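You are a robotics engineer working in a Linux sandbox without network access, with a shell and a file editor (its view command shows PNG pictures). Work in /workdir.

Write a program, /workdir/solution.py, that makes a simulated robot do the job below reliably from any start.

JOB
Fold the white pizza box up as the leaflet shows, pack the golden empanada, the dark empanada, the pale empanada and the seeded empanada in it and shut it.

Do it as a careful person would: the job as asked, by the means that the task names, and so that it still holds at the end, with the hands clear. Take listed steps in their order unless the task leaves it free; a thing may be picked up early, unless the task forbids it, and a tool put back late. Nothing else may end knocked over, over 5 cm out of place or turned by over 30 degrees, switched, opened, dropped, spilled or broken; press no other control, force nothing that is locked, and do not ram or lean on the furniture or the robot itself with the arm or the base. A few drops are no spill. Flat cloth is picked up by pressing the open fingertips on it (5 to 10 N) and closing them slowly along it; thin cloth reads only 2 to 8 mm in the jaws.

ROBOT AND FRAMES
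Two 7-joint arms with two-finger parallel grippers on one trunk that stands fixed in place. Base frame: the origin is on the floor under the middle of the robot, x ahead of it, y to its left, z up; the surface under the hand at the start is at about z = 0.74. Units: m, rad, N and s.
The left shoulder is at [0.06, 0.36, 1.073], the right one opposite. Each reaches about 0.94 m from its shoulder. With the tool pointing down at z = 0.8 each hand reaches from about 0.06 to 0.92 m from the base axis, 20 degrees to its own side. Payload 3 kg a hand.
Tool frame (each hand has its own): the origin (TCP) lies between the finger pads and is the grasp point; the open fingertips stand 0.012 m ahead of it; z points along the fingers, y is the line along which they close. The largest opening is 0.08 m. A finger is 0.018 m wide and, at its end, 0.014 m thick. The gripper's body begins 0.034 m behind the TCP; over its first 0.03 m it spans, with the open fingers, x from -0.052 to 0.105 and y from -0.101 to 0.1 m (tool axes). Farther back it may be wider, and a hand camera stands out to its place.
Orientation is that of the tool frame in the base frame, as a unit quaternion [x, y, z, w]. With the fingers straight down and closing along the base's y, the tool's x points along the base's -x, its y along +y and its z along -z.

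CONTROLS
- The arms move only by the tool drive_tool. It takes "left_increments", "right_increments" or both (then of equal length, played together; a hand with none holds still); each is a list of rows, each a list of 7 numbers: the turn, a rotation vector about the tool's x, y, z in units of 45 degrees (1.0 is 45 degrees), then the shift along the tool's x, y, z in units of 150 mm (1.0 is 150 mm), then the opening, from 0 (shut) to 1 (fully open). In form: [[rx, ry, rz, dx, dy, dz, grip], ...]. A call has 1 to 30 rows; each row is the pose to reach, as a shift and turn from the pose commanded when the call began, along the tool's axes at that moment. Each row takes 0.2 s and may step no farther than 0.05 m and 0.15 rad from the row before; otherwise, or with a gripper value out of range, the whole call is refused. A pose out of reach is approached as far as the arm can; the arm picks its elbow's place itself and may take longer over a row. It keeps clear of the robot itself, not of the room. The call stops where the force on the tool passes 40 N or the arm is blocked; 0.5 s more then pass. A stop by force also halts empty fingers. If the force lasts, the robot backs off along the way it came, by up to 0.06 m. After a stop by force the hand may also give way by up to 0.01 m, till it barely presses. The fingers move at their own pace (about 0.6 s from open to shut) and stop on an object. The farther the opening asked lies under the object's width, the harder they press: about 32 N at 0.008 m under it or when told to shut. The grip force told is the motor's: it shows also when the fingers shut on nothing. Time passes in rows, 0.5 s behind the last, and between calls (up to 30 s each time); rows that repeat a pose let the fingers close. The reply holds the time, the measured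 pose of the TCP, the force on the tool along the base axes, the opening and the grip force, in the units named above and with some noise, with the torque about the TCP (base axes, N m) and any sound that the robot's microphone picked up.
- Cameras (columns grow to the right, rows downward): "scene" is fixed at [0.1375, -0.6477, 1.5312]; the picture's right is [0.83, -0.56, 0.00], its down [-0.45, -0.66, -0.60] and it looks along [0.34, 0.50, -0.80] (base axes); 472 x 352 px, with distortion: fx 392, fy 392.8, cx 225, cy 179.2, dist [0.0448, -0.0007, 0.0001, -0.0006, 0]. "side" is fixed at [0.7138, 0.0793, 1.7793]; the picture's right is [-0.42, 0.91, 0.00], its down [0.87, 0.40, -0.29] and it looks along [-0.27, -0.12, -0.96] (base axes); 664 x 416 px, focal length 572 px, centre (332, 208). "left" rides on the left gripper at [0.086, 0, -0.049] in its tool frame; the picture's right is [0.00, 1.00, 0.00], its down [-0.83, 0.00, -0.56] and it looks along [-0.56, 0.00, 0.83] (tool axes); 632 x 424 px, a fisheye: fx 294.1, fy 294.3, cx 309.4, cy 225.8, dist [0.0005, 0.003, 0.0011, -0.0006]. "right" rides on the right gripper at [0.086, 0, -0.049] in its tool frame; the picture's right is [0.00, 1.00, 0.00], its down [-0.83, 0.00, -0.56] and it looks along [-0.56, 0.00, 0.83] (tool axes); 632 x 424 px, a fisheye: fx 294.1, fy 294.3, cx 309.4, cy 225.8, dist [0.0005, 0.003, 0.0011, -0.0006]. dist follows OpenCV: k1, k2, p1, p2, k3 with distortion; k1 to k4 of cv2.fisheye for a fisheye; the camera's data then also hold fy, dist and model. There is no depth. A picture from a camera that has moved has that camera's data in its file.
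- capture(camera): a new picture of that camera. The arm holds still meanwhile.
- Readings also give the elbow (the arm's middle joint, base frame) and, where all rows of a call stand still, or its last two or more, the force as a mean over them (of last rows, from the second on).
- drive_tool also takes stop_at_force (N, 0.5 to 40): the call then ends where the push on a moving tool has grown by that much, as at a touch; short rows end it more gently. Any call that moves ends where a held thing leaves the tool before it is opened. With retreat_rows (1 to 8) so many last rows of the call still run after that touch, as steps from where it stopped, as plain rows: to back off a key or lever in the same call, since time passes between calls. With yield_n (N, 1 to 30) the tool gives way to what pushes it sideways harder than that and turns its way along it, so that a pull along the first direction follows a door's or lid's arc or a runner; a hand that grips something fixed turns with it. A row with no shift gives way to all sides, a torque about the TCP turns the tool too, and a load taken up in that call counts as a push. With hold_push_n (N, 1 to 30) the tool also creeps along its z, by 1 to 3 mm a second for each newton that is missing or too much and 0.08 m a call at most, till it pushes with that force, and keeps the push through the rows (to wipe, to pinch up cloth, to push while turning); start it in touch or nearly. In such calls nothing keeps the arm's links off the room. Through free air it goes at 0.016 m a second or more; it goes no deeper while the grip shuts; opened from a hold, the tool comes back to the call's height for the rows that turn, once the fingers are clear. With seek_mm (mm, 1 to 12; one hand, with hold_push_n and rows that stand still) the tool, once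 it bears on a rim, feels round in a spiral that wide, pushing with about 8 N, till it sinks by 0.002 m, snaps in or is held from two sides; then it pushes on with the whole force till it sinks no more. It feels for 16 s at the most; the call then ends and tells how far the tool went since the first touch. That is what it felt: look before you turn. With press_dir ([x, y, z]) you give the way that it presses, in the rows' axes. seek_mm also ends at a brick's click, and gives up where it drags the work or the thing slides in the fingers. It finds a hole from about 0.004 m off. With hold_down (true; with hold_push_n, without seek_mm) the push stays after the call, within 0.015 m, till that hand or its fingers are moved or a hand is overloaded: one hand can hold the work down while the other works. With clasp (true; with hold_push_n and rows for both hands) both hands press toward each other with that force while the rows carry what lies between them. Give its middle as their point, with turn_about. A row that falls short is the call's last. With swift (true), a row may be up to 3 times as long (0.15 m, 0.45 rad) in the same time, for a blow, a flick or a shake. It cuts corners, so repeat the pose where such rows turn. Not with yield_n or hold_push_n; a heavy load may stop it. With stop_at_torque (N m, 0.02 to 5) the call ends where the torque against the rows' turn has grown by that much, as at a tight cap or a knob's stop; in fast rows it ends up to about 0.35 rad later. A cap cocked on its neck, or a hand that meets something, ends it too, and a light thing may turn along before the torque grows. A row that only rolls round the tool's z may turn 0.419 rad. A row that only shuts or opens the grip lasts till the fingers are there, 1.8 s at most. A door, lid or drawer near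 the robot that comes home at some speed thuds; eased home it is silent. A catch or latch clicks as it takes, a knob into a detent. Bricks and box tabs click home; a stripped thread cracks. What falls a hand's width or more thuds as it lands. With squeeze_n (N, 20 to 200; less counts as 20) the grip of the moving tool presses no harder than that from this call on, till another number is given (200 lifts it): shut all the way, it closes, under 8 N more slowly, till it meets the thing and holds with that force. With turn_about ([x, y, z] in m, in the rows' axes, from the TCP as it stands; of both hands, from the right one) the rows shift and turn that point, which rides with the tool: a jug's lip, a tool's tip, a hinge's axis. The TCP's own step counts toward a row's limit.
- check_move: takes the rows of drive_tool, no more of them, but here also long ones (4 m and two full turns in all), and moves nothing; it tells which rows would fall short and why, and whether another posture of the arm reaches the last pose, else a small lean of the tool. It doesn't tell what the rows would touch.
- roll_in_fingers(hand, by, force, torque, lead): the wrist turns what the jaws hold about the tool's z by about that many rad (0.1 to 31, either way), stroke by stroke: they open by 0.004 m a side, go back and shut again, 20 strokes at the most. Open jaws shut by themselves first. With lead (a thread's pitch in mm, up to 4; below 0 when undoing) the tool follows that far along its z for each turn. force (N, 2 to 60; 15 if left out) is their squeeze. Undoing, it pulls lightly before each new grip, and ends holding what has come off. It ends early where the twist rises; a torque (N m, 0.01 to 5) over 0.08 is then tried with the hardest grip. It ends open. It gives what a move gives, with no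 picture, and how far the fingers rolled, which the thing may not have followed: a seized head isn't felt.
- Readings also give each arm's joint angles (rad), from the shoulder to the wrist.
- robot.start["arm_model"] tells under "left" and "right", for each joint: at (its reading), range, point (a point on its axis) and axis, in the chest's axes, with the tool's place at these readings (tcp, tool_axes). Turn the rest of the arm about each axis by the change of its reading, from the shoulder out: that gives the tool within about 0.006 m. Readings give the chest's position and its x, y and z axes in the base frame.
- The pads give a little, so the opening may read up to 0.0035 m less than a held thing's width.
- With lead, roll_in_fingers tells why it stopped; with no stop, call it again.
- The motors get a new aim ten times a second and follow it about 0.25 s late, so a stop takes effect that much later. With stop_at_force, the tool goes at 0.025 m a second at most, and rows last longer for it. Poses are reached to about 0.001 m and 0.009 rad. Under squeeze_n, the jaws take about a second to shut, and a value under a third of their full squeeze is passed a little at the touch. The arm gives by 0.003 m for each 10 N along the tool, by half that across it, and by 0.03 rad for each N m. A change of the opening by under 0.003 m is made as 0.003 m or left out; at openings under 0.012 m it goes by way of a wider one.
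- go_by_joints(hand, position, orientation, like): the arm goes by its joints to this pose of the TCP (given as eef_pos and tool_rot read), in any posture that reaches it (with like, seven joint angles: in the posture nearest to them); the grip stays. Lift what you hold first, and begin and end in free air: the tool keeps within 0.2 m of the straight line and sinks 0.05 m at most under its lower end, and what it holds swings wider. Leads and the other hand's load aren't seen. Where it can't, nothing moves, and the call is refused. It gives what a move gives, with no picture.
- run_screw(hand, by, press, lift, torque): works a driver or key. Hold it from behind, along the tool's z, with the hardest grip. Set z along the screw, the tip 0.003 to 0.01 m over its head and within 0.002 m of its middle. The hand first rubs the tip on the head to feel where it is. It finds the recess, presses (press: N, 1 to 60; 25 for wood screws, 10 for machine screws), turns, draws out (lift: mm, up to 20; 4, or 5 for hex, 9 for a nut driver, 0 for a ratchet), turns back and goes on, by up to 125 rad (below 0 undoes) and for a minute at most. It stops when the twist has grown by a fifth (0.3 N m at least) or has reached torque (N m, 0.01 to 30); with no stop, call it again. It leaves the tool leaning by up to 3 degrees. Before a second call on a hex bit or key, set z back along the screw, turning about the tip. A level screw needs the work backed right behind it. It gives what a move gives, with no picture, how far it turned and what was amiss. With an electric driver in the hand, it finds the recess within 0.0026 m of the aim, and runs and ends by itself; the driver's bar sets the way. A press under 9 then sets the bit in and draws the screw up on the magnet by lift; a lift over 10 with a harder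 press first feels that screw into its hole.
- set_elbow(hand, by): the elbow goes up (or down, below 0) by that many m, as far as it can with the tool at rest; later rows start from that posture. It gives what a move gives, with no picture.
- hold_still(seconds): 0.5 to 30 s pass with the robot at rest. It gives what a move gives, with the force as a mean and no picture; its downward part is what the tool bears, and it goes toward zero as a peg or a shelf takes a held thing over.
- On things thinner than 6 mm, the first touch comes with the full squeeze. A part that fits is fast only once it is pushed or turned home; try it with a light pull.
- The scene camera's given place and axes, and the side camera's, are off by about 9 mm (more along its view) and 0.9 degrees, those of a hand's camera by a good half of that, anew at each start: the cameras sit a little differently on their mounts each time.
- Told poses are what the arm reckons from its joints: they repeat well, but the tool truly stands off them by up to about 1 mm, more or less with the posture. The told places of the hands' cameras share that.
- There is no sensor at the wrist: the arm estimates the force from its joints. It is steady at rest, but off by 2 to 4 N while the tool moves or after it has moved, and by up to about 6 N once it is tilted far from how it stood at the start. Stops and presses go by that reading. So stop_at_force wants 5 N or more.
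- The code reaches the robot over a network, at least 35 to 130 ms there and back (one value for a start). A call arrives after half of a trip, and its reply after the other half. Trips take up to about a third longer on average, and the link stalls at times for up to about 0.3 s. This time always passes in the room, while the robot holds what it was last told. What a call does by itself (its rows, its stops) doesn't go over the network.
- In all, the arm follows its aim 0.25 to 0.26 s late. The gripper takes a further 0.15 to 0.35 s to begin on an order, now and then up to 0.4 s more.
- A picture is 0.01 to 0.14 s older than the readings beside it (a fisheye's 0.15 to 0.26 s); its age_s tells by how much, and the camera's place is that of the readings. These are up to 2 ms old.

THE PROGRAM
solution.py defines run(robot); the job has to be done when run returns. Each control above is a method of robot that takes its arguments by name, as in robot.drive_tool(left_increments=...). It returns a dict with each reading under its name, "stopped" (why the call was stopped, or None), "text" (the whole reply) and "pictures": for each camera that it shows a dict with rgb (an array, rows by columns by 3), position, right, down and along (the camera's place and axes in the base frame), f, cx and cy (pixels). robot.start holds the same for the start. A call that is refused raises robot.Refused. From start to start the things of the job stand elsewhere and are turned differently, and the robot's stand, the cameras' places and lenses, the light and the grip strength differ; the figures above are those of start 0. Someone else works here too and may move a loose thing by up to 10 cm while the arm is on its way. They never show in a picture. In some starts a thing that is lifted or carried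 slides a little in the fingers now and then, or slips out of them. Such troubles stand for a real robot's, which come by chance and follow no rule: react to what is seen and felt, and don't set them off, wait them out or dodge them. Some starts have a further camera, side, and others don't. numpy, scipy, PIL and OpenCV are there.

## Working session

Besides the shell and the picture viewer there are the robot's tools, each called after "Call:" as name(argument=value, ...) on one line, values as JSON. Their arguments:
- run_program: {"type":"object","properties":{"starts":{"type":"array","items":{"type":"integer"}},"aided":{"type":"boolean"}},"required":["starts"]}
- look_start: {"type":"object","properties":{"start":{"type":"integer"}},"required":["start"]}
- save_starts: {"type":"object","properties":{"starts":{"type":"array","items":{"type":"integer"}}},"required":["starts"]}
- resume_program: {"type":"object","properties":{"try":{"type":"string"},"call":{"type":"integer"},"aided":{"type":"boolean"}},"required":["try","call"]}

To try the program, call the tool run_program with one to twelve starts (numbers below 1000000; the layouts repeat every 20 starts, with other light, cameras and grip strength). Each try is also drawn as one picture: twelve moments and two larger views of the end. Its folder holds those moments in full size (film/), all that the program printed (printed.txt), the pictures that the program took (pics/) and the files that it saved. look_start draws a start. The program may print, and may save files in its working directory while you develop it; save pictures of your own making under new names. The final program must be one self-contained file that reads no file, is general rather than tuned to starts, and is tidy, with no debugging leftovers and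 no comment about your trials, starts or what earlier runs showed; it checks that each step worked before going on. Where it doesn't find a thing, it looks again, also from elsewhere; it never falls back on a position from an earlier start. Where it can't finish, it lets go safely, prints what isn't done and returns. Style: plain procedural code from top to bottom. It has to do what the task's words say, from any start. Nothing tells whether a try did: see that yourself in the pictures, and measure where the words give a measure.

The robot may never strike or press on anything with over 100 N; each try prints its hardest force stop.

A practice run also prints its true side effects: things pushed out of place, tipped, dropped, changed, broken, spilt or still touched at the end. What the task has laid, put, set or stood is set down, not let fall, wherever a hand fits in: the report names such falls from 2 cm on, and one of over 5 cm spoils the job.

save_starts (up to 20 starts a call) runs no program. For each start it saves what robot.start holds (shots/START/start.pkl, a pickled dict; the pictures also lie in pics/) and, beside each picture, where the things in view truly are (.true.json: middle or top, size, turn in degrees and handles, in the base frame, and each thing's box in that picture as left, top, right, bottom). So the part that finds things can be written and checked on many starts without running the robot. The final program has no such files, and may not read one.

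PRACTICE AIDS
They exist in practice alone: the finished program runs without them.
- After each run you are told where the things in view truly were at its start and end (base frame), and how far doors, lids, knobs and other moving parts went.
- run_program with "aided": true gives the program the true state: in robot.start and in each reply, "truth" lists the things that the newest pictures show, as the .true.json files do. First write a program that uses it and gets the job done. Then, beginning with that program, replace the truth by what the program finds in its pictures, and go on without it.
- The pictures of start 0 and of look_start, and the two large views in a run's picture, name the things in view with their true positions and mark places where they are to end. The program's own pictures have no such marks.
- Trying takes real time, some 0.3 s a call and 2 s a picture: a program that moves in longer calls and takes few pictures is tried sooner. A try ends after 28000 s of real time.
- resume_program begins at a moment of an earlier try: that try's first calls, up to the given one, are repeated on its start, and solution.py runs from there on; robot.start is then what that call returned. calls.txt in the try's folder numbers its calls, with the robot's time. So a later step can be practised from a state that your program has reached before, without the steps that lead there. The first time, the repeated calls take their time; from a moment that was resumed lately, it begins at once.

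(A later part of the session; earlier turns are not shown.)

```bash
cd /workdir; cat src/e_plan.py src/f_look.py src/g_fold.py
```

```text
# ---------------------------------------------------------------- where to work

def stage(low, best, high, hands, borne, then=None):
    """Where the arms can do a step (x, y, yaw), how far the hands stick out, and what the table has to bear."""
    return SimpleNamespace(low=np.array(low), best=np.array(best), high=np.array(high), then=then,
                           hands=np.array(hands, float), borne=np.array([(*point, 0) for point in borne]))


STAGES = {
    'near wall': stage((0.40, -0.30, 140), (0.49, -0.20, 152), (0.58, -0.10, 162),
                       [(0.19, 0, 0)], [(0.145, 0), (0.04, 0.12)], 'far wall'),
    'far wall': stage((0.40, -0.30, 140), (0.49, -0.20, 152), (0.58, -0.10, 162),
                      [(-0.19, 0, 0), (-0.275, -0.03, 0.047), (-0.275, 0.03, 0.047)], [(0.08, 0), (0.04, 0.2)]),
    'near ears': stage((0.49, -0.30, 176), (0.52, -0.23, 182), (0.56, -0.12, 190),
                       [(0, -0.24, 0.06)], [(0.1, -0.09), (0.1, 0.09)], 'far ears'),
    'far ears': stage((0.42, -0.29, 170), (0.50, -0.23, 180), (0.54, -0.12, 186),
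                      [(-0.21, -0.13, 0.07), (-0.21, 0.13, 0.07), (0, -0.24, 0.06)],
                      [(0.1, -0.09), (0.1, 0.09)], 'front'),
    'front': stage((0.42, -0.37, 166), (0.49, -0.27, 180), (0.56, -0.15, 190),
                   [(0, -0.28, 0), (-0.03, -0.34, 0.04), (0.03, -0.34, 0.04)],
                   [(0.07, -0.09), (0.07, 0.09), (0, -0.2)]),
    'near wing': stage((0.48, -0.16, 140), (0.54, -0.07, 154), (0.61, 0.02, 164),
                       [(0.175, 0.215, 0), (0.185, 0.215, 0.03)], [(0.135, 0.215)], 'far wing'),
    'far wing': stage((0.48, -0.16, 140), (0.54, -0.07, 154), (0.61, 0.02, 164),
                      [(-0.175, 0.215, 0), (-0.262, 0.185, 0.047), (-0.262, 0.245, 0.047)], [(0.07, 0.215)]),
    'lid': stage((0.44, -0.17, 178), (0.50, -0.08, 184), (0.56, 0.0, 192),
                 [(0, 0.48, 0), (-0.2, 0.26, 0.07), (0, -0.11, 0)],
                 [(0.1, -0.09), (0.1, 0.09), (0.04, 0.35)])}


def in_frame(points, place):
    return (points - [place[0], place[1], 0]) @ turn(Z, place[2])


def cramp(xs, ys, yaw, points, borne):
    """For each x and y of the box: how far its points lack room, and how far the borne ones lack the table."""
    origins = np.stack(np.meshgrid(xs, ys, [0], indexing='ij'), -1)
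    points, borne = origins + points @ turn(Z, yaw).T, origins + borne @ turn(Z, yaw).T
    u, v, z = np.moveaxis(in_frame(points, S.leaflet), -1, 0)
    leaflet = np.maximum((z - u * LEAFLET_SLOPE) / np.hypot(1, LEAFLET_SLOPE), np.abs(v) - LEAFLET_WIDTH / 2)
    u, v, z = np.moveaxis(in_frame(points, S.board), -1, 0)
    board = np.maximum(np.maximum(np.abs(u) - BOARD[0, 0], np.abs(v) - BOARD[0, 1]), z - 0.035)
    stand = np.maximum(points[..., 0] - STAND_EDGE, z - 0.02)
    return sum(weight * np.maximum(wanted - room.min(-1), 0) for weight, wanted, room in (
        (3, 0.016, leaflet), (2, 0.018, board), (1, 0.008, stand), (1, 0.015, borne[..., 0] - S.table_edge)))


def card_points():
    places = folded(S.angles)
    return np.array([places[name][0] @ point + places[name][1] for name, panel in PANELS.items()
                     for point in (*panel.outline, *EDGES[1][EDGES[0] == name][::2])])


def place_for(name):
    """Where the box should lie for a step, and if it can be for the next one; None if it does as well where it is."""
    def lack(step, xs, ys, yaws):
        return np.dstack([cramp(xs, ys, yaw, np.vstack([card, step.hands]), step.borne) for yaw in yaws])

    step, card = STAGES[name], card_points()
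    grid = [np.arange(low, high + 1e-6, pace) for low, high, pace in zip(step.low, step.high, (0.005, 0.01, 2))]
    places, lacks = np.stack(np.meshgrid(*grid, indexing='ij'), -1), lack(step, *grid)
    cost = 300 * lacks + (((places - step.best) / (step.high - step.low)) ** 2).sum(-1)
    best = np.argmin(cost + 30 * lack(STAGES[step.then], *grid) if step.then else cost)
    here, slack = np.array([*S.box[:2], S.box[2] % 360]), np.array([0.006, 0.01, 2.5])
    if (np.all((here > step.low - slack) & (here < step.high + slack))
            and lack(step, *here[:, None]).item() < lacks.flat[best] + 0.014):
        return None
    return places.reshape(-1, 3)[best]


def way_to(goal):
    """Places from here to the goal that keep the card off the other things."""
    points, borne = card_points(), np.array([(0.0, 0, 0)])
    change = np.array([*(goal - S.box)[:2], wrap(goal[2] - S.box[2])])
    count = int(max(np.linalg.norm(change[:2]) / 0.03, abs(change[2]) / 7.5)) + 1
    detours = np.arange(-0.12, 0.121, 0.004)
    way, last = [S.box.copy()], np.zeros(2)
    for k in range(1, count):
        x, y, yaw = S.box + change * k / count
        cost = cramp(x + detours, y + detours, yaw, points, borne) + 0.5 * (detours[:, None] ** 2 + detours ** 2)
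        cost += 1.5 * ((detours[:, None] - last[0]) ** 2 + (detours - last[1]) ** 2)
        last = detours[list(np.unravel_index(cost.argmin(), cost.shape))]
        way.append(np.array([x + last[0], y + last[1], yaw]))
    return np.array(way + [S.box + change])


# ---------------------------------------------------------------- looking

SURVEY = {'right': (((0.44, -0.22), 0.42, 180, -22), ((0.45, -0.22), 0.42, 180, 0),
                    ((0.48, -0.34), 0.36, 270, -15), ((0.48, -0.06), 0.36, 100, -15)),
          'left': (((0.50, 0.22), 0.42, 180, -22), ((0.46, -0.10), 0.40, 180, -22),
                   ((0.48, -0.02), 0.36, 80, -15), ((0.44, -0.20), 0.36, 230, -10))}


def ceiling():
    """How high the fingertips have to be to pass over the box."""
    return max(0.12, card_points()[:, 2].max() + 0.075)


def view_from(hand, place, height, yaw=180, pitch=-22):
    fly(hand, viewpoint(place, height, yaw, pitch), ceiling())
    return snap(hand)


def survey():
    """Find the table's edge, the leaflet, the board and the flat blank, and measure on it how the cameras sit."""
    for _ in range(3):
        views = {}
        for hand, places in SURVEY.items():
            park(other(hand), 0.26)
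            views[hand] = [view_from(hand, *place) for place in places]
        park('left', 0.26)
        S.mount = {hand: np.zeros(6) for hand in HANDS}
        _, S.box = max((search(view, EDGES[1] + Z * CARD / 2, EDGES[3], (0.3, -0.5), (0.75, 0.15), range(0, 360, 2))
                        for view in (views['right'][0], views['left'][1])), key=lambda hit: hit[0])
        if fit_box(views['right'] + views['left'][1:], (12, 8, 5, 3, 3), HANDS) > 0.85:
            break
    else:
        raise Trouble('the flat box is not to be found')
    S.table_edge = find_table_edge(views['right'][0])
    _, S.leaflet = max(map(find_leaflet, (views['right'][1], views['left'][1])), key=lambda hit: hit[0])
    _, S.board = max(map(find_board, views['left'][:2]), key=lambda hit: hit[0])


def look():
    """Measure from above where the box lies and how its creases stand."""
    view = view_from('right', to_base((0, 0.06, 0)), max(0.34, ceiling() + 0.12), 90 + (S.box[2] + 90) % 180)
    measure(view)


def bring_to(stage):
    """Slide the box to where the arms can do that step."""
    for _ in range(6):
        goal = place_for(stage)
        if goal is None:
            return
        try:
            slide(way_to(goal))
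        except Trouble as trouble:
            print(trouble)
        let_go()
        look()
    raise Trouble(f'the box does not get to its place for the {stage}')


# ---------------------------------------------------------------- holding and sliding the box

def hover(hand, point, rotation, contact=(0, 0, TIP), opening=0):
    fly(hand, on_box((point[0], point[1], max(point[2] + 0.02, 0.075)), rotation, contact, opening), ceiling())


def come_down(hand, point, rotation, contact=(0, 0, TIP)):
    move(hand, on_box(point, rotation, contact), stop_at_force=10)


def press(hand, point, rotation, contact, newtons):
    """Come down on the card and press on it with about that force."""
    come_down(hand, point + Z * 0.005, rotation, contact)
    free = force(hand)[2]
    move(hand, shifted(hand, -Z * (0.005 + 0.7 * newtons / STIFFNESS)), step=0.003)
    for _ in range(4):
        lack = newtons - (force(hand)[2] - free)
        if lack < max(0.15 * newtons, 1.5):
            return
        move(hand, shifted(hand, -Z * min(lack / STIFFNESS, 0.004)))
    raise Trouble(f'the {hand} hand feels no card under it')


def holding(hand, point, yaw, pitch, newtons, opening=0):
    """How a hand that leans out of the other's way holds the box down."""
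    return SimpleNamespace(hand=hand, point=np.array(point), rotation=posture(yaw, pitch), newtons=newtons,
                           contact=np.array([HALF_FINGER * np.sign(pitch), 0, TIP]), opening=opening)


def ease(hand):
    """Let a hand that holds the box down press less hard."""
    move(hand, shifted(hand, Z * np.clip((force(hand)[2] - 17) / STIFFNESS, 0, 0.004)))


def other(hand):
    return HANDS[hand == 'left']


def take_places(holder, point, rotation, contact=(0, 0, TIP), opening=0):
    """One hand holds the box down; the other waits over a point and sees that the box is where it was."""
    for hand in ('right', 'left'):
        if hand == holder.hand:
            hover(hand, holder.point, holder.rotation, holder.contact, holder.opening)
        else:
            hover(hand, point, rotation, contact, opening)
    press(holder.hand, holder.point, holder.rotation, holder.contact, holder.newtons)
    check_box(other(holder.hand))


def let_go():
    """Both hands come away from the box, the left one to its parking place."""
    for hand in HANDS:
        width = S.reply[hand + '_width']
        if width > 0.002 and S.aim[hand][2] < width - 0.0015:
            drive({hand: [(None, None, width + 0.016)]})
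    for hand in sorted(HANDS, key=lambda hand: -tool(hand)[0][2]):
        rise(hand, ceiling())
    park('left', ceiling())


def slide(way):
    """Slide the box along a way, or its first part: by a wall if one stands, else with both hands pressed on it."""
    way = way[np.abs(way[:, 2] - way[0, 2]) < 55]
    if S.angles['near wall'] > 60:
        hands, lean = ['right'], turn(Y, 90 - S.angles['near wall'])
        handle = PANELS['near wall'].crease + lean @ Z * 0.032, lean @ posture(90)
        hover('right', *handle, opening=0.04)
        check_box('right')
        come_down('right', *handle)
        grip('right', 0)
        move('right', shifted('right', Z * 0.001))
    else:
        hands, twist = HANDS, 180 - (way[0, 2] + way[-1, 2]) / 2
        left, right = (turn(Z, twist) @ (s * 0.045, -s * 0.118, CARD) for s in (1, -1))
        take_places(holding('left', left, twist, 0, 6), right, posture(twist))
        press('right', right, posture(twist), Z * TIP, 6)
    grips = {hand: (to_box(S.aim[hand][0]), box_axes().T @ S.aim[hand][1]) for hand in hands}
    paths = {hand: [] for hand in hands}
    for S.box in way[1:]:
        for hand in hands:
            paths[hand].append(on_box(*grips[hand], contact=(0, 0, 0)))
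    if drive(paths, step=0.003 if hands == HANDS else 0.012):
        raise Trouble('the box does not slide')


# ---------------------------------------------------------------- folding

FOLDS = {
    'near wall': (0, -90, holding('right', (-0.055, 0, CARD), 0, -40, 26)),
    'far wall': (0, 90, holding('left', (0.038, 0, CARD), 0, 20, 26)),
    'near wing': (0.215, -90, holding('right', (-0.05, 0.215, CARD), 0, -40, 26)),
    'far wing': (0.215, 90, holding('left', (0.038, 0.215, CARD), 0, 20, 26)),
    'flap': (0, 0, holding('left', (0, 0.185, CARD), -90, 22, 26))}


def lift_edge(hand, crease, out, length, rotation, contact, newtons, angle):
    """Press a finger's back against the edge of a lying panel and take it up along its arc. Returns the crease as felt."""
    def spot(beyond, height):
        return on_box(crease + out * (length + beyond) + Z * height, rotation, contact)

    press(hand, crease + out * (length - 0.012) + Z * CARD, rotation, contact, 8)
    top = tool_point(hand, contact)[2]
    height = top - 0.0016
    move(hand, spot(-0.012, top + 0.004), spot(0.006, top + 0.004), spot(0.006, height), step=0.006)
    for _ in range(3):
        miss = height - tool_point(hand, contact)[2]
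        if abs(miss) < 0.00025:
            break
        move(hand, shifted(hand, Z * miss))
    free = force(hand) @ out
    if drive({hand: [shifted(hand, -out * 0.012)], other(hand): [shifted(other(hand), out * 0.003)]}, step=0.004):
        raise Trouble('the finger is stopped short of the edge')
    for _ in range(4):
        push = force(hand) @ out - free
        if push > newtons - 1.5:
            break
        move(hand, shifted(hand, -out * min(0.004, (newtons - push) / 1200)))
    else:
        raise Trouble('the finger finds no edge')
    felt = tool_point(hand, contact) * [1, 1, 0] - out * length
    radius = length - (to_box(tool(hand)[0]) - to_box(S.aim[hand][0])) @ out
    move(hand, *(shifted(hand, radius * (out * (np.cos(a) - 1) + Z * np.sin(a)))
                 for a in np.radians(np.arange(5, angle + 1, 5))))
    return felt


def fold_up(name, angle):
    """Fold a wall, a wing or the flap over to that angle and hold it there, so that it springs back upright."""
    place, yaw, holder = FOLDS[name]
    hand, panel, rotation, rest = other(holder.hand), PANELS[name], posture(yaw), S.angles[name]
    out, crease = panel.out, panel.crease * [1, 1, 0] + Y * place
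    length = ((panel.outline - panel.crease) @ out).max()
    back = np.array([0, FINGER, TIP])

    def on_face(degrees, opening=None):
        """The fingertip on the panel's outer face. Past upright the fingers open, which keeps the hands apart."""
        radius, (sine, cosine) = length - 0.011, (np.sin(np.radians(degrees)), np.cos(np.radians(degrees)))
        opening = opening or min(OPEN, max(0, -2.4 * radius * cosine))
        point = crease + out * (radius * cosine + CARD / 2 * sine) + Z * (radius * sine + CARD / 2 * (1 - cosine))
        return on_box(point, rotation, back + Y * opening / 2, opening)

    def on_edge(degrees, beyond):
        sine, cosine = np.sin(np.radians(degrees)), np.cos(np.radians(degrees))
        return crease + out * (length * cosine + beyond) + Z * max(length * sine - 0.008, 0.002)

    if rest < 6:
        take_places(holder, crease + out * (length - 0.012), rotation, back)
        crease = lift_edge(hand, crease, out, length, rotation, back, 12, 65)
    else:
        take_places(holder, on_edge(min(rest, 90), 0.012), rotation, back)
        come_down(hand, on_edge(min(rest, 90), 0.012), rotation, back)
        move(hand, *(on_box(on_edge(degrees, -0.002), rotation, back) for degrees in np.arange(min(rest, 65), 66, 5)))
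    move(hand, *map(on_face, np.repeat((85, *np.linspace(99, angle, 7)), 2)), step=0.006)
    wait(8)
    move(hand, *(on_face(degrees, S.aim[hand][2]) for degrees in np.arange(angle - 10, 0.6 * angle - 18, -10)))
    S.angles[name] = S.spring * angle


def fold_ear(name, angle):
    """Take an ear by its faces and turn it about its crease; hold it there, so that it springs back square."""
    side, end, _ = name.split()
    s, e = SIDES[side], ENDS[end]
    holder = (holding('right', (0, 0.135, CARD), -90, -40, 20, OPEN) if end == 'front' else
              holding('left', (0, -0.135, CARD), -90, 25, 20, OPEN))
    hand, rest = other(holder.hand), S.angles[name]
    yaw = -90 if end == 'front' or side == 'near' else 90

    def on_ear(degrees):
        """The pads on the ear. As it turns they lean its wall inward, which the turning would else drag out."""
        lean = turn(Y, s * (90 - np.interp(degrees, (rest + 10, 90, 140), (S.angles[side + ' wall'], 92, 97))))
        swing = lean @ turn(Z, s * e * degrees)
        crease = PANELS[side + ' wall'].crease + Y * e * 0.088 + lean @ Z * 0.027
        return crease + swing @ Y * e * 0.044, swing @ posture(yaw)

    take_places(holder, *on_ear(rest), opening=0.04)
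    come_down(hand, *on_ear(rest))
    grip(hand, 0.005)
    follow(hand, [on_box(*on_ear(degrees)) for degrees in np.linspace(rest, angle, 24)[1:]])
    wait(8)
    S.angles[name] = S.spring * angle
    follow(hand, [on_box(*on_ear(degrees)) for degrees in np.linspace(angle, 0.6 * angle - 5, 10)[1:]])
    grip(hand, 0.02)


def over_front(y, z, roll, opening, touch):
    """The left hand across the front wall, with its inner finger's back or pad, or its outer finger's pad, at a point."""
    offset = {'back': -opening / 2 - FINGER, 'pad': -opening / 2, 'outer pad': opening / 2}[touch]
    return on_box((0, y, z), posture(0, 0, roll), (0, offset, TIP), opening)


def raise_front():
    """Stand the front wall up by its free end, and bend its top and the inner wall over."""
    crease, length, back = PANELS['front'].crease * [1, 1, 0], 0.106, np.array([0, -FINGER, TIP])
    if S.angles['front'] < 12:
        crease = lift_edge('left', crease, -Y, length, posture(), back, 8, 70)
        wait(3)
        move('left', *(on_box(crease + (length + 0.004) * turn(X, -degrees) @ -Y + Z * 0.0015, posture(), back)
                       for degrees in (60, 50)))
        move('left', shifted('left', Z * 0.04))
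    ease('right')
    arc = []
    for degrees in (27, 35, 45, 55, 65, 75, 82, 88, 91):
        sine, cosine, overlap = np.sin(np.radians(degrees)), np.cos(np.radians(degrees)), 0.017 - degrees * 8e-5
        arc.append(over_front(-0.0916 - length * cosine - CARD / 2 * sine - overlap * 0.17 * (degrees < 80),
                              CARD / 2 + length * sine - overlap, 10, 0.045, 'back'))
    reach('left', over_front(-0.205, 0.13, 10, 0.045, 'back'))
    move('left', over_front(-0.2, 0.035, 10, 0.045, 'back'), stop_at_force=10)
    move('left', *arc, step=0.008)
    wait(6)
    for pose in ((-0.087, 0.095, 20), (-0.076, 0.092, 30), (-0.068, 0.085, 35)):
        move('left', over_front(*pose, 0.045, 'back'), step=0.008)
    for pose in ((-0.077, 0.071, 35), (-0.076, 0.064, 30), (-0.075, 0.057, 20)):
        move('left', over_front(*pose, 0.045, 'pad'), step=0.008)


def push_front_up():
    """Stand the front wall up again where its top and the inner wall are bent over already."""
    def on_wall(degrees, beyond=0):
        return over_front(*(PANELS['front'].crease + turn(X, -degrees) @ (0, -0.04, -CARD / 2) - Y * beyond)[1:],
                          35, 0.045, 'outer pad')

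    rest = S.angles['front'] - 5
    reach('left', (on_wall(rest, 0.012)[0] + Z * 0.1, *on_wall(rest)[1:]))
    move('left', on_wall(rest, 0.012), stop_at_force=10)
    move('left', *map(on_wall, np.linspace(rest, 88, 6)), step=0.008)
    move('left', over_front(-0.094, 0.036, 20, 0.03, 'outer pad'), step=0.008)


def fold_front():
    """Raise the front wall, roll its top and the inner wall over the ears, and rock the tabs into their slots."""
    holder = holding('right', (0, 0.086, CARD), -90, -50, 24 if S.angles['front'] < 12 else 16, 0.032)
    take_places(holder, np.array((0, -0.1856, 0)), posture(), (0, -FINGER, TIP))
    if S.angles['front'] < 84:
        push_front_up() if S.angles['top'] + S.angles['inner'] > 75 else raise_front()
        S.angles.update(front=50, top=50, inner=60)
        for pose in ((-0.074, 0.05, 10, 0.036), (-0.073, 0.04, 0, 0.03), (-0.073, 0.028, 0, 0.03), (-0.073, 0.016, 0, 0.024)):
            move('left', over_front(*pose, 'pad'), step=0.008)
    else:
        reach('left', over_front(-0.103, 0.08, 0, 0.03, 'outer pad'))
        move('left', over_front(-0.103, 0.016, 0, 0.03, 'outer pad'), stop_at_force=10)
    move('left', over_front(-0.094, 0.015, 0, 0.016, 'outer pad'), step=0.008)
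    closed = 0
    for _ in range(9):
        for roll in (6, 0, -4, -8, 0):
            move('left', (*over_front(-0.0933, 0.0155, roll, S.reply['left_width'], 'outer pad')[:2], 0), step=0.004)
        closed += S.reply['left_width'] < 0.0102
        if S.clicks >= 2 or closed > 2:
            break
    if not closed and S.clicks < 2:
        raise Trouble('the inner wall does not go home')
    move('left', over_front(-0.103, 0.017, 0, 0.03, 'outer pad'))
    S.angles.update(front=90, top=81, inner=98)
    for place, newtons in ((0, 12), (0.055, 22), (-0.055, 22), (0, 30)):
        rise('left', 0.07)
        reach('left', on_box((place, -0.088, 0.07), posture(), opening=0))
        press('left', np.array((place, -0.088, WALL_TOP)), posture(), Z * TIP, newtons)
        wait(1)
        if S.clicks >= 2:
            return
```

```bash
cd /workdir; cat src/h_lid.py src/i_pack.py src/z_run.py src/dev_hook.py src/dev_truth.py src/dev_x.py
```

```text
# ---------------------------------------------------------------- the lid

def lift_lid():
    """Take the lid by a wing and lift it, so that it stays far enough off the table for a finger."""
    def on_wing(degrees):
        return PANELS['back'].crease + turn(X, degrees) @ (-0.097, 0.168, 0.034), posture(90, -0.45 * degrees), (0, 0, 0)

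    rest = S.angles['back'] + S.angles['lid']
    take_places(holding('left', (0, -0.09, WALL_TOP), -90, 20, 18), on_wing(rest)[0] + Z * 0.03, *on_wing(rest)[1:], 0.032)
    come_down('right', *on_wing(rest))
    grip('right', 0)
    if S.reply['right_width'] < 0.0015:
        raise Trouble('the fingers missed the wing')
    move('right', *(on_box(*on_wing(degrees)) for degrees in np.linspace(rest, 64, 16)[1:]))
    wait(6)
    S.angles.update(back=19, lid=0)
    follow('right', [on_box(*on_wing(degrees)) for degrees in np.linspace(64, 38, 6)[1:]])
    grip('right', 0.032)
    move('right', shifted('right', (0, -0.03, 0.05)))


def on_lid(degrees):
    """The right hand's open fingers against the lid's outside, once back wall and lid have turned that far in all."""
    lean = np.interp(degrees, (0, 90, 160, 180), (32, 32, 30, 20))
    crease = PANELS['back'].crease + turn(X, min(degrees, 90)) @ Y * 0.0509
    if degrees < 90 - lean:
        radius, contact = 0.1745, (-HALF_FINGER, 0, -0.006)
    else:
        radius, contact = np.interp(degrees, (100, 135), (0.1565, 0.128)), (-HALF_FINGER, 0, TIP)
    if degrees > 180 - lean:
        radius, contact = radius - 2 * HALF_FINGER, (HALF_FINGER, 0, TIP)
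    return crease + turn(X, degrees) @ (0, radius, -CARD / 2), posture(90, lean), contact


def sweep(first, last, **options):
    count = int(abs(last - first) / 4) + 2
    move('right', *(on_box(*on_lid(degrees)) for degrees in np.linspace(first, last, count)), **options)


def get_under_lid(pitch):
    """Hold the box by its front wall and bring the right fingers under the lid's end. Returns where the sweep begins."""
    first = max(S.angles['back'] + S.angles['lid'] - 10, 9)
    point, rotation, contact = on_lid(first)
    outside = np.array((0, 0.36, point[2]))
    take_places(holding('left', (0, -0.09, WALL_TOP), -90, pitch, 13), outside, rotation, contact, OPEN)
    come_down('right', outside, rotation, contact)
    return first


def raise_back():
    """Stand the back wall up with the lid; let go, it sinks back part of the way."""
    sweep(get_under_lid(20), 92)
    wait(3)
    S.angles.update(back=35, lid=0)
    sweep(92, 22)
    move('right', shifted('right', Y * 0.05))


def shut_lid():
    """Turn the lid over, guide its flap in behind the front wall, and press it down."""
    def guide(y, z):
        return on_box((0, y, z), posture(-90, 42), (-HALF_FINGER, 0, TIP))

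    sweep(get_under_lid(42), 144)
    move('left', shifted('left', (0, -0.005, 0.01)), guide(-0.108, 0.086))
    sweep(144, 160)
    move('left', guide(-0.074, 0.086), step=0.006)
    together = np.linspace(0, 1, 5)[1:]
    if drive({'left': [guide(-0.074 - 0.001 * share, 0.086 - 0.014 * share) for share in together],
              'right': [on_box(*on_lid(160 + 7.5 * share)) for share in together]}):
        raise Trouble('the flap does not go in')
    move('left', guide(-0.115, 0.074), guide(-0.16, 0.14))
    sweep(167.5, 180, stop_at_force=15)
    free = force('right')[2]
    for degrees in (181.5, 183, 184.5):
        if force('right')[2] - free < 8:
            move('right', on_box(*on_lid(degrees)))
    wait(8)
    S.angles.update(back=90, lid=91)
    move('right', shifted('right', Z * 0.03), step=0.006)


# ---------------------------------------------------------------- packing

KINDS = ('golden', 'dark', 'pale', 'seeded')
SLOTS = np.array([(-0.042, 0.036, 0), (0.042, 0.036, 180), (-0.042, -0.031, 0), (0.042, -0.031, 180)])
CARRY = 0.075


def kind_of(empanada):
    if empanada.tint > 0.85:
        return 'pale'
    return 'seeded' if empanada.specks > 0.027 else 'dark' if empanada.tint < 0.695 else 'golden'


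def in_box(place):
    """Where a place on the table (x, y, yaw) lies in the box's frame."""
    return np.array([*to_box((*place[:2], TABLE))[:2], place[2] - S.box[2]])


def ground(place):
    """How high what lies at that place rests over the table."""
    if np.all(np.abs(in_frame(np.array([*place[:2], 0]), S.board))[:2] < BOARD[0, :2]):
        return BOARD_TOP
    return CARD if np.all(np.abs(in_box(place)[:2]) < PANELS['floor'].outline.max(0)[:2]) else 0


def over(place, height, yaw, opening=None):
    return np.array([place[0], place[1], TABLE + height + TIP]), posture(yaw), opening


def holds():
    return S.reply['left_grasp_force'] > 1.2 and S.reply['left_width'] > 0.035


def nearest_empanada(view, place, extent):
    found = find_empanadas(view, place, extent, ground(place) + 0.01)
    found = [empanada for empanada in found if np.linalg.norm(empanada.place[:2] - place[:2]) < extent]
    if not found:
        raise Trouble('the empanada is no longer there')
    return min(found, key=lambda empanada: np.linalg.norm(empanada.place[:2] - place[:2]))


def pick(place):
    """Take the empanada there across its middle, softly. Returns the hand's turn against it."""
    flip = min((0, 180), key=lambda flip: abs(wrap(place[2] + flip - heading(place[:2] - SHOULDER['left']) - 138)))
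    yaw = place[2] + flip
    view = view_from('left', place[:2] + turn(Z, yaw)[:2, 0] * 0.035, 0.2, yaw, 0)
    place = nearest_empanada(view, place, 0.03).place
    yaw += wrap(2 * (place[2] - yaw)) / 2
    fly('left', over(place, CARRY, yaw, 0.066), CARRY)
    if np.linalg.norm(nearest_empanada(snap('left'), place, 0.03).place[:2] - place[:2]) > 0.007:
        raise Trouble('the empanada has moved')
    move('left', over(place, ground(place) + 0.035, yaw))
    move('left', over(place, ground(place) + 0.005, yaw), stop_at_force=6)
    grip('left', 0.06)
    grip('left', 0.0555)
    for opening in np.arange(0.0473, 0.042, -0.0008):
        grip('left', opening + 0.004)
        grip('left', opening)
        wait(0.6)
        if S.reply['left_grasp_force'] > 2.3:
            break
    else:
        raise Trouble('the fingers find no empanada')
    rise('left', CARRY)
    return wrap(yaw - place[2])


def put(slot, flip):
    """Carry the empanada over the front wall and set it down on the box's floor."""
    place, yaw = to_base((*slot[:2], 0)), S.box[2] + slot[2] + flip
    for stop in (to_base((slot[0], -0.16, 0)), place):
        if not holds():
            raise Trouble('the empanada has slipped out')
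        fly('left', over(stop, CARRY, yaw), CARRY)
    move('left', over(place, CARD + 0.0065, yaw), stop_at_force=7)
    grip('left', 0.056)
    rise('left', CARRY)


def look_into_box():
    """The empanadas in the box, each with its place in the box's frame."""
    view = view_from('left', to_base((0, -0.03, 0)), 0.3, S.box[2])
    measure(view)
    found = find_empanadas(view, S.box, 0.1, CARD + 0.01)
    return [empanada for empanada in found if ground(empanada.place) == CARD]


def find_loose():
    """The empanadas outside the box, in the order in which they are to be packed."""
    for middle in (S.board[:2], (S.board[:2] + S.box[:2]) / 2, S.board[:2] + (0.1, 0.05), S.board[:2] - (0.1, -0.05)):
        view = view_from('left', middle, 0.34)
        found = [empanada for empanada in find_empanadas(view, middle, 0.25, BOARD_TOP + 0.01)
                 if ground(empanada.place) != CARD]
        if found:
            return sorted(found, key=lambda empanada: KINDS.index(kind_of(empanada)))
    raise Trouble('an empanada is not to be found')


def pack():
    """Fill the four places in the box, the back row first."""
    park('right', ceiling())
    for _ in range(12):
        packed = look_into_box()
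        taken = [min(range(len(SLOTS)), key=lambda k: np.linalg.norm(SLOTS[k, :2] - in_box(empanada.place)[:2]))
                 for empanada in packed]
        free = [slot for k, slot in enumerate(SLOTS) if k not in taken]
        if len(packed) >= len(KINDS):
            park('left', ceiling())
            return
        try:
            put(free[0], pick(find_loose()[0].place))
        except Trouble as trouble:
            print(trouble)
            grip('left', 0.058)
    raise Trouble('the empanadas do not get into the box')


# ---------------------------------------------------------------- the job

def work(stage, action, done):
    """Do a step at its place, and again till the picture shows that it has worked."""
    for _ in range(4):
        if done():
            return
        bring_to(stage)
        try:
            action()
        except Trouble as trouble:
            print(trouble)
        let_go()
        look()
    if not done():
        raise Trouble(f'the step "{stage}" does not work')


def crease(name, stage, fold, least, aim):
    """Overfold a panel by as much as it springs back, and by more if it then still stands short."""
    def action():
        angle = min(held[-1] * aim / S.angles[name] if S.angles[name] > 0.45 * held[-1] else aim / S.spring, 172)
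        fold(name, angle)
        held.append(angle)

    held = [np.inf]
    work(stage, action, lambda: S.angles[name] >= least)


def run(robot):
    S.robot, S.reply, S.clicks, S.spring = robot, robot.start, 0, 0.565
    S.box, S.angles = np.array([0.5, -0.2, 180.0]), dict.fromkeys(PANELS, 0.0)
    S.aim = {hand: (*tool(hand), OPEN) for hand in HANDS}
    survey()
    look()
    for side in SIDES:
        crease(side + ' wall', side + ' wall', fold_up, 82, 88)
    for side in SIDES:
        for end in ENDS:
            crease(f'{side} {end} ear', side + ' ears', fold_ear, 78, 83 if end == 'front' else 85)
    work('front', fold_front, lambda: S.clicks >= 2)
    for side in SIDES:
        crease(side + ' wing', side + ' wing', fold_up, 87, 90)
    crease('flap', 'lid', fold_up, 70, 78)
    work('lid', lift_lid, lambda: S.angles['back'] + S.angles['lid'] > 15)
    work('lid', raise_back, lambda: S.angles['back'] > 28)
    pack()
    look()
    work('lid', shut_lid, lambda: S.angles['back'] + S.angles['lid'] > 176)
    park('right', ceiling())


# ================================================================ development only
import pickle, os, time, traceback
np.set_printoptions(precision=3, suppress=True, linewidth=200)
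DATA = []; TRACE = (); ONLY = (); STOP_AT = 0
NAMES = {'right side': 'near wall', 'left side': 'far wall', 'front wall': 'front', 'wall top': 'top', 'inner wall': 'inner',
         'back wall': 'back', 'lid': 'lid', 'lid flap': 'flap', 'right lid wing': 'near wing', 'left lid wing': 'far wing',
         'right front ear': 'near front ear', 'left front ear': 'far front ear', 'right back ear': 'near back ear', 'left back ear': 'far back ear'}
SHORT = dict(zip(NAMES.values(), 'nW fW F T I Bk Lid Fl nG fG nF fF nB fB'.split()))
def named(truth): return {t['name'].replace('white pizza box', '').strip() or 'box': t for t in truth or []}
def truebox(T):
    b = T['box']; a = np.radians(b['yaw']); c = np.array(b['centre'][:2])
    M = {'front wall': (0, -.0916), 'right side': (.1015, 0), 'left side': (-.1015, 0), 'back wall': (0, .0916)}
    A = np.array([(0, 0)] + [M[k] for k in M if k in T], float); Q = np.array([c] + [T[k]['pivot'][:2] for k in M if k in T]); A0 = A - A.mean(0); Q0 = Q - Q.mean(0)
    if len(A) >= 4: a = np.arctan2((A0[:, 0] * Q0[:, 1] - A0[:, 1] * Q0[:, 0]).sum(), (A0 * Q0).sum())
    c = Q.mean(0) - turn(Z, np.degrees(a))[:2, :2] @ A.mean(0)
    return np.r_[c, np.degrees(a) % 360]
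def trueangles(T): return {NAMES[k]: T[k]['now'] for k in NAMES if k in T}
def fmt(A): return ' '.join(f'{SHORT[k]}{A[k]:.0f}' for k in SHORT if k in A and abs(A[k]) > 0.9)
def snap(hand):
    wait(0.5); r = S.robot.capture(camera=hand); view = take_in(hand, r['pictures'][hand])
    view.T = named(r.get('truth')); view.pic = r['pictures'][hand]
    view.rec = dict(hand=hand, pic=view.pic, T=view.T, box=S.box.copy(), angles=dict(S.angles), call=S.robot.n, tag=traceback.extract_stack()[-2].name,
                    stack=[f.name for f in traceback.extract_stack()[-6:-1]], aim=dict(S.aim), mount=dict(getattr(S, 'mount', {})))
    DATA.append(view.rec); return view
class Counted:
    def __init__(s, robot): s.r = robot; s.n = 0; s.start = robot.start; s.Refused = robot.Refused
    def __getattr__(s, name):
        def call(**kw):
            s.n += 1; r = getattr(s.r, name)(**kw)
            extra = [l for l in r.get('text', '').split('\n') if not l.startswith(('time', 'left_', 'right_', 'chest', 'left joints', 'right joints', 'stops so far'))]
            if extra and name != 'capture': print(f'   !{s.n}', ' '.join(extra).replace('out of reach, approached as far as the arm can', 'OOR').replace('; the commanded pose is now the measured one', '')[:150], [f.name for f in traceback.extract_stack()[-6:-1] if f.name not in ('drive', 'move')])
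            if TRACE and name != 'capture' and any(f.name in TRACE for f in traceback.extract_stack()):
                T = named(r.get('truth')); b = truebox(T) if 'box' in T else None
                hs = ' '.join(f"{h[0].upper()}{np.round(to_box(np.array(r[h + '_eef_pos']) + Rotation.from_quat(r[h + '_tool_rot']).as_matrix()[:, 2] * TIP) * 1000, 1)}f{np.round(np.array(r[h + '_ft_force']) @ box_axes()).astype(int)}w{r[h + '_width'] * 1000:.0f}" for h in HANDS)
                A = trueangles(T); A = {k: v for k, v in A.items() if not ONLY or SHORT[k] in ONLY}
                print(f'  {s.n + S.offset}', fmt(A), '' if b is None else f'b{np.round(in_box(b)[:2] * 1000).astype(int)}{wrap(b[2] - S.box[2]):.0f}', hs.replace('  ', ' ').replace('[ ', '[').replace('  ', ' '))
            if STOP_AT and s.n >= STOP_AT: raise SystemError('enough')
            return r
        return call
def dump():
    pickle.dump(DATA, open('data.pkl', 'wb'))
def checkpoint():
    st = {k: v for k, v in vars(S).items() if k not in ('robot', 'reply', 'fit')}
    pickle.dump(st, open(f'state_{S.robot.n + S.offset}.pkl', 'wb'))
def logged(f):
    def g(*a, **k):
        print(f'[{S.robot.n + S.offset}] {f.__name__}', *[np.round(x, 3) if not isinstance(x, str) else x for x in a if not isinstance(x, SimpleNamespace) and np.size(x) < 5], *([a[0][-1]] if f.__name__ == 'slide' else []))
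        return f(*a, **k)
    return g
for _n in ('slide', 'fold_up', 'fold_ear', 'fold_front', 'lift_lid', 'raise_back', 'shut_lid', 'pick', 'put'): globals()[_n] = logged(globals()[_n])
_look = look
def look():
    _look(); checkpoint()
_survey = survey
def survey():
    if RESUME:
        vars(S).update(pickle.load(open(RESUME, 'rb'))); S.offset = int(RESUME.split('_')[-1][:-4]); return
    _survey(); print('survey', S.box, 'leaflet', S.leaflet, 'board', S.board, 'edge', S.table_edge)
    if 'box' in DATA[0]['T']: print('   true', truebox(DATA[0]['T']))
_run = run
def run(robot):
    S.offset = 0
    try: _run(Counted(robot))
    except SystemError: pass
    except Exception: traceback.print_exc(limit=-3, file=__import__('sys').stdout)
    finally: dump()
_work = work; SKIP = 0; STEP = [0]
def work(*a):
    STEP[0] += 1
    if STEP[0] > SKIP: _work(*a)
    if STEP[0] == LAST: raise SystemError('last step')
LAST = 0
def full_truth(view):
    T = dict(view.T)
    for cam in ('scene', 'left'):
        if len(trueangles(T)) < 14 or 'box' not in T: T = {**named(S.robot.capture(camera=cam)['truth']), **T}
    view.rec['T'] = T
    return T
def measure(view):
    T = full_truth(view); b = truebox(T); d = in_box(b); S.box = b; S.angles.update(trueangles(T))
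    print('   look', b, 'off', np.round(d[:2] * 1000, 1), round(wrap(d[2]), 1), fmt(S.angles), 'miss', [SHORT[k] for k in SHORT if k not in trueangles(T)] or '')
def check_box(hand):
    view = snap(hand)
    if 'box' not in view.T: print('   check: no box in truth'); return
    d = in_box(truebox(view.T))
    if np.abs(d[:2]).max() > 0.003 or abs(wrap(d[2])) > 1.5: raise Trouble(f'the box has moved {d}')
def look():
    S.robot.capture(camera='right')
_move = move
def move(hand, *poses, **k):
    if len(poses) > 10:
        for i in range(0, len(poses), 2): _move(hand, *poses[i:i + 2], **k)
        raise SystemError
    else: _move(hand, *poses, **k)
TRACE = ('lift_edge',); ONLY = ['fW']
SKIP = 1; LAST = 2
```

```bash
cd /workdir; cat vt.py
```

```text
import pickle,sys,time
exec(''.join(open(f'/workdir/src/{n}.py').read() for n in ('a_head','b_move','c_model','d_see','e_plan')))
np.set_printoptions(precision=4,suppress=True,linewidth=200)
def truebox(truth):
    T={t['name'].replace('white pizza box','').strip() or 'box':t for t in truth}
    b=T['box']; a=np.radians(b['yaw']); c=np.array(b['centre'][:2])
    M={'front wall':(0,-.0916),'right side':(.1015,0),'left side':(-.1015,0),'back wall':(0,.0916)}
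    A=np.array([(0,0)]+[M[k] for k in M if k in T],float); Q=np.array([c]+[T[k]['pivot'][:2] for k in M if k in T]); A0=A-A.mean(0);Q0=Q-Q.mean(0)
    if len(A)>=4: a=np.arctan2((A0[:,0]*Q0[:,1]-A0[:,1]*Q0[:,0]).sum(),(A0*Q0).sum())
    c=Q.mean(0)-turn(Z,np.degrees(a))[:2,:2]@A.mean(0)
    return np.r_[c,np.degrees(a)%360]
def reset(): S.mount={h:np.zeros(6) for h in HANDS}; S.angles={}
```

```bash
cd /workdir; grep -n "def fold" -A42 lib1.py | head -90; cat runs/062_start1/printed.txt | cut -c1-220
```

```text
71:def fold(hw,hh,piv,out,L,R,final,N=12):
72-    out=np.array(out+(0,),float); piv=np.array(piv+(0,),float)
73-    e=np.sign(-(S['B']@out)@R[:,1]); R=R@rx(2*e); off=(0,e*0.054,0.012)
74-    top=press(hw,piv+out*(L-0.012)+Z*0.003,R,off,8,1)
75-    free(hw,at(piv+out*(L-0.012)+Z*(top+0.004),R,off)); free(hw,at(piv+out*(L+0.005)+Z*(top+0.004),R,off))
76-    level(hw,piv+out*(L+0.005)+Z*(top-0.0016),R,off)
77-    f0=force(hw)@out
78-    play({hw:[(S['cmd'][hw][0]-S['B']@out*0.011,None,None)],hh:[(S['cmd'][hh][0]+S['B']@out*0.003,None,None)]},step=0.004)
79-    for k in range(4):
80-        f=force(hw)@out-f0
81-        if f>N-1.5: break
82-        shift(hw,-out*min(0.004,(N-f)/1200))
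83-    cmd=S['cmd'][hw][0]; d=(inbox(pose(hw)[0])-inbox(cmd))@out; piv=point(hw,off)-out*L; piv[2]=0.0015
84-    print('top',round(top*1000,1),'tip',tip(hw,off),'d',round(d*1000,1),'k',k,end=' '); show('pre')
85-    play({hw:[(cmd+S['B']@((L-d)*(out*(np.cos(t)-1)+Z*np.sin(t))),None,None) for t in np.radians(np.arange(5,66,5))]}); show('65')
86-    def pt(t):
87-        a=np.radians(t); r=L-0.011
88-        return at(piv+out*(r*np.cos(a)+0.0015*np.sin(a))+Z*(r*np.sin(a)-0.0015*np.cos(a)),R,off),None,None
89-    play({hw:[pt(t) for t in (85,92,100,110,120)]},step=0.006); show('120')
90-    play({hw:[pt(t) for t in np.linspace(120,final,6)[1:]]}); show(str(final))
91-    wait(8); show('held')
92-    play({hw:[pt(t) for t in np.arange(final-10,0.6*final-20,-10)]})
93-    up(hw,0.08); show('rel',hands=())
94-def drag(x,y,yaw):
95-    off=(0,0,0.012); pts={'left':(0,-0.088,0.055),'right':(0,0.2,0.003)}; R=O(0)
96-    for h in pts: free(h,at(np.array(pts[h])*[1,1,0]+Z*0.12,R,off),R,0)
97-    for h in pts: press(h,pts[h],R,off,6)
98-    c0=S['c']; y0=np.degrees(np.arctan2(S['B'][1,0],S['B'][0,0])); dy=(yaw-y0+180)%360-180; c1=np.array([x,y,0.74])
99-    play({h:[(c0+(c1-c0)*s+rz(dy*s)@(S['cmd'][h][0]-c0),rz(dy*s)@S['cmd'][h][1],None) for s in np.linspace(0,1,9)[1:]] for h in pts},step=0.015)
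100-    S['c']=c1; S['B']=rz(yaw); show('dragged')
101-    for h in pts: up(h,0.1)
102-def raise_lid():
103-    R=O(0); off=(0,0,0.012)
104-    press('left',(0,-0.088,0.055),R,off,22,0)
105-    out=np.array([0,1,0.]); piv=np.array([0,0.0916,0]); L=0.2255; e=1; R=R@rx(2); off=(0,0.014,0.012)
106-    free('right',at((0,0.335,0.08),R,off),R,0); free('right',at((0,0.325,0.02),R,off))
107-    level('right',np.array([0,0.323,0.0012]),R,off)
108-    f0=force('right')@out; shift('right',-out*0.01,step=0.004)
109-    for k in range(4):
110-        f=force('right')@out-f0
111-        if f>6.5: break
112-        shift('right',-out*min(0.004,(8-f)/1200))
113-    cmd=S['cmd']['right'][0]; d=(inbox(pose('right')[0])-inbox(cmd))@out; print(tip('right',off),d,end=' '); show('pre')
[116] fold_up far wall 155.752
  125  b[-1  1]-0 L[28.2 0.3 5.9]f[6 -4 27]w0 R[-153.7 0.5 8.3]f[0 0 -1]w0
  126  b[-1  1]-0 L[28.2 0.3 5.9]f[5 -4 26]w0 R[-153.6 -0.2 3.3]f[2 3 5]w0
  127  b[-1  1]-0 L[28.2 0.3 5.9]f[5 -4 26]w0 R[-153.6 -0.2 3.3]f[1 4 7]w0
  128  b[-1  1]-0 L[28.2 0.3 5.9]f[6 -4 27]w0 R[-171.6 0.1 1.9]f[0 1 0]w0
  129 fW2 b[-1  1]-0 L[28.1 0.5 5.8]f[15 -5 29]w0 R[-165.7 0.6 4. ]f[-14 0 0]w0
  130  b[-2  1]-0 L[27. 0.9 5.7]f[10 -3 27]w0 R[-159.2 0.7 10.1]f[-1 2 0]w0
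  131  b[-2  1]-0 L[26.9 0.9 5.7]f[9 -3 27]w0 R[-157.1 0.5 17.1]f[0 1 -1]w0
  132  b[-2  1]-0 L[26.8 1. 5.7]f[9 -2 27]w0 R[-153.5 0.4 25. ]f[1 1 -1]w0
  133  b[-2  1]-0 L[26.8 1. 5.7]f[9 -3 27]w0 R[-148.3 0.2 31.3]f[0 2 0]w0
  134  b[-2  1]-0 L[26.7 1. 5.7]f[9 -3 27]w0 R[-143.4 0.4 36.8]f[-2 2 -1]w0
  135  b[-2  1]0 L[26.6 1. 5.7]f[9 -3 27]w0 R[-136.1 0.1 41.4]f[-2 1 -1]w0
  136  b[-3  1]-0 L[26.5 1.1 5.7]f[8 -2 27]w0 R[-133.5 -0.1 43.1]f[-2 0 -2]w0
```

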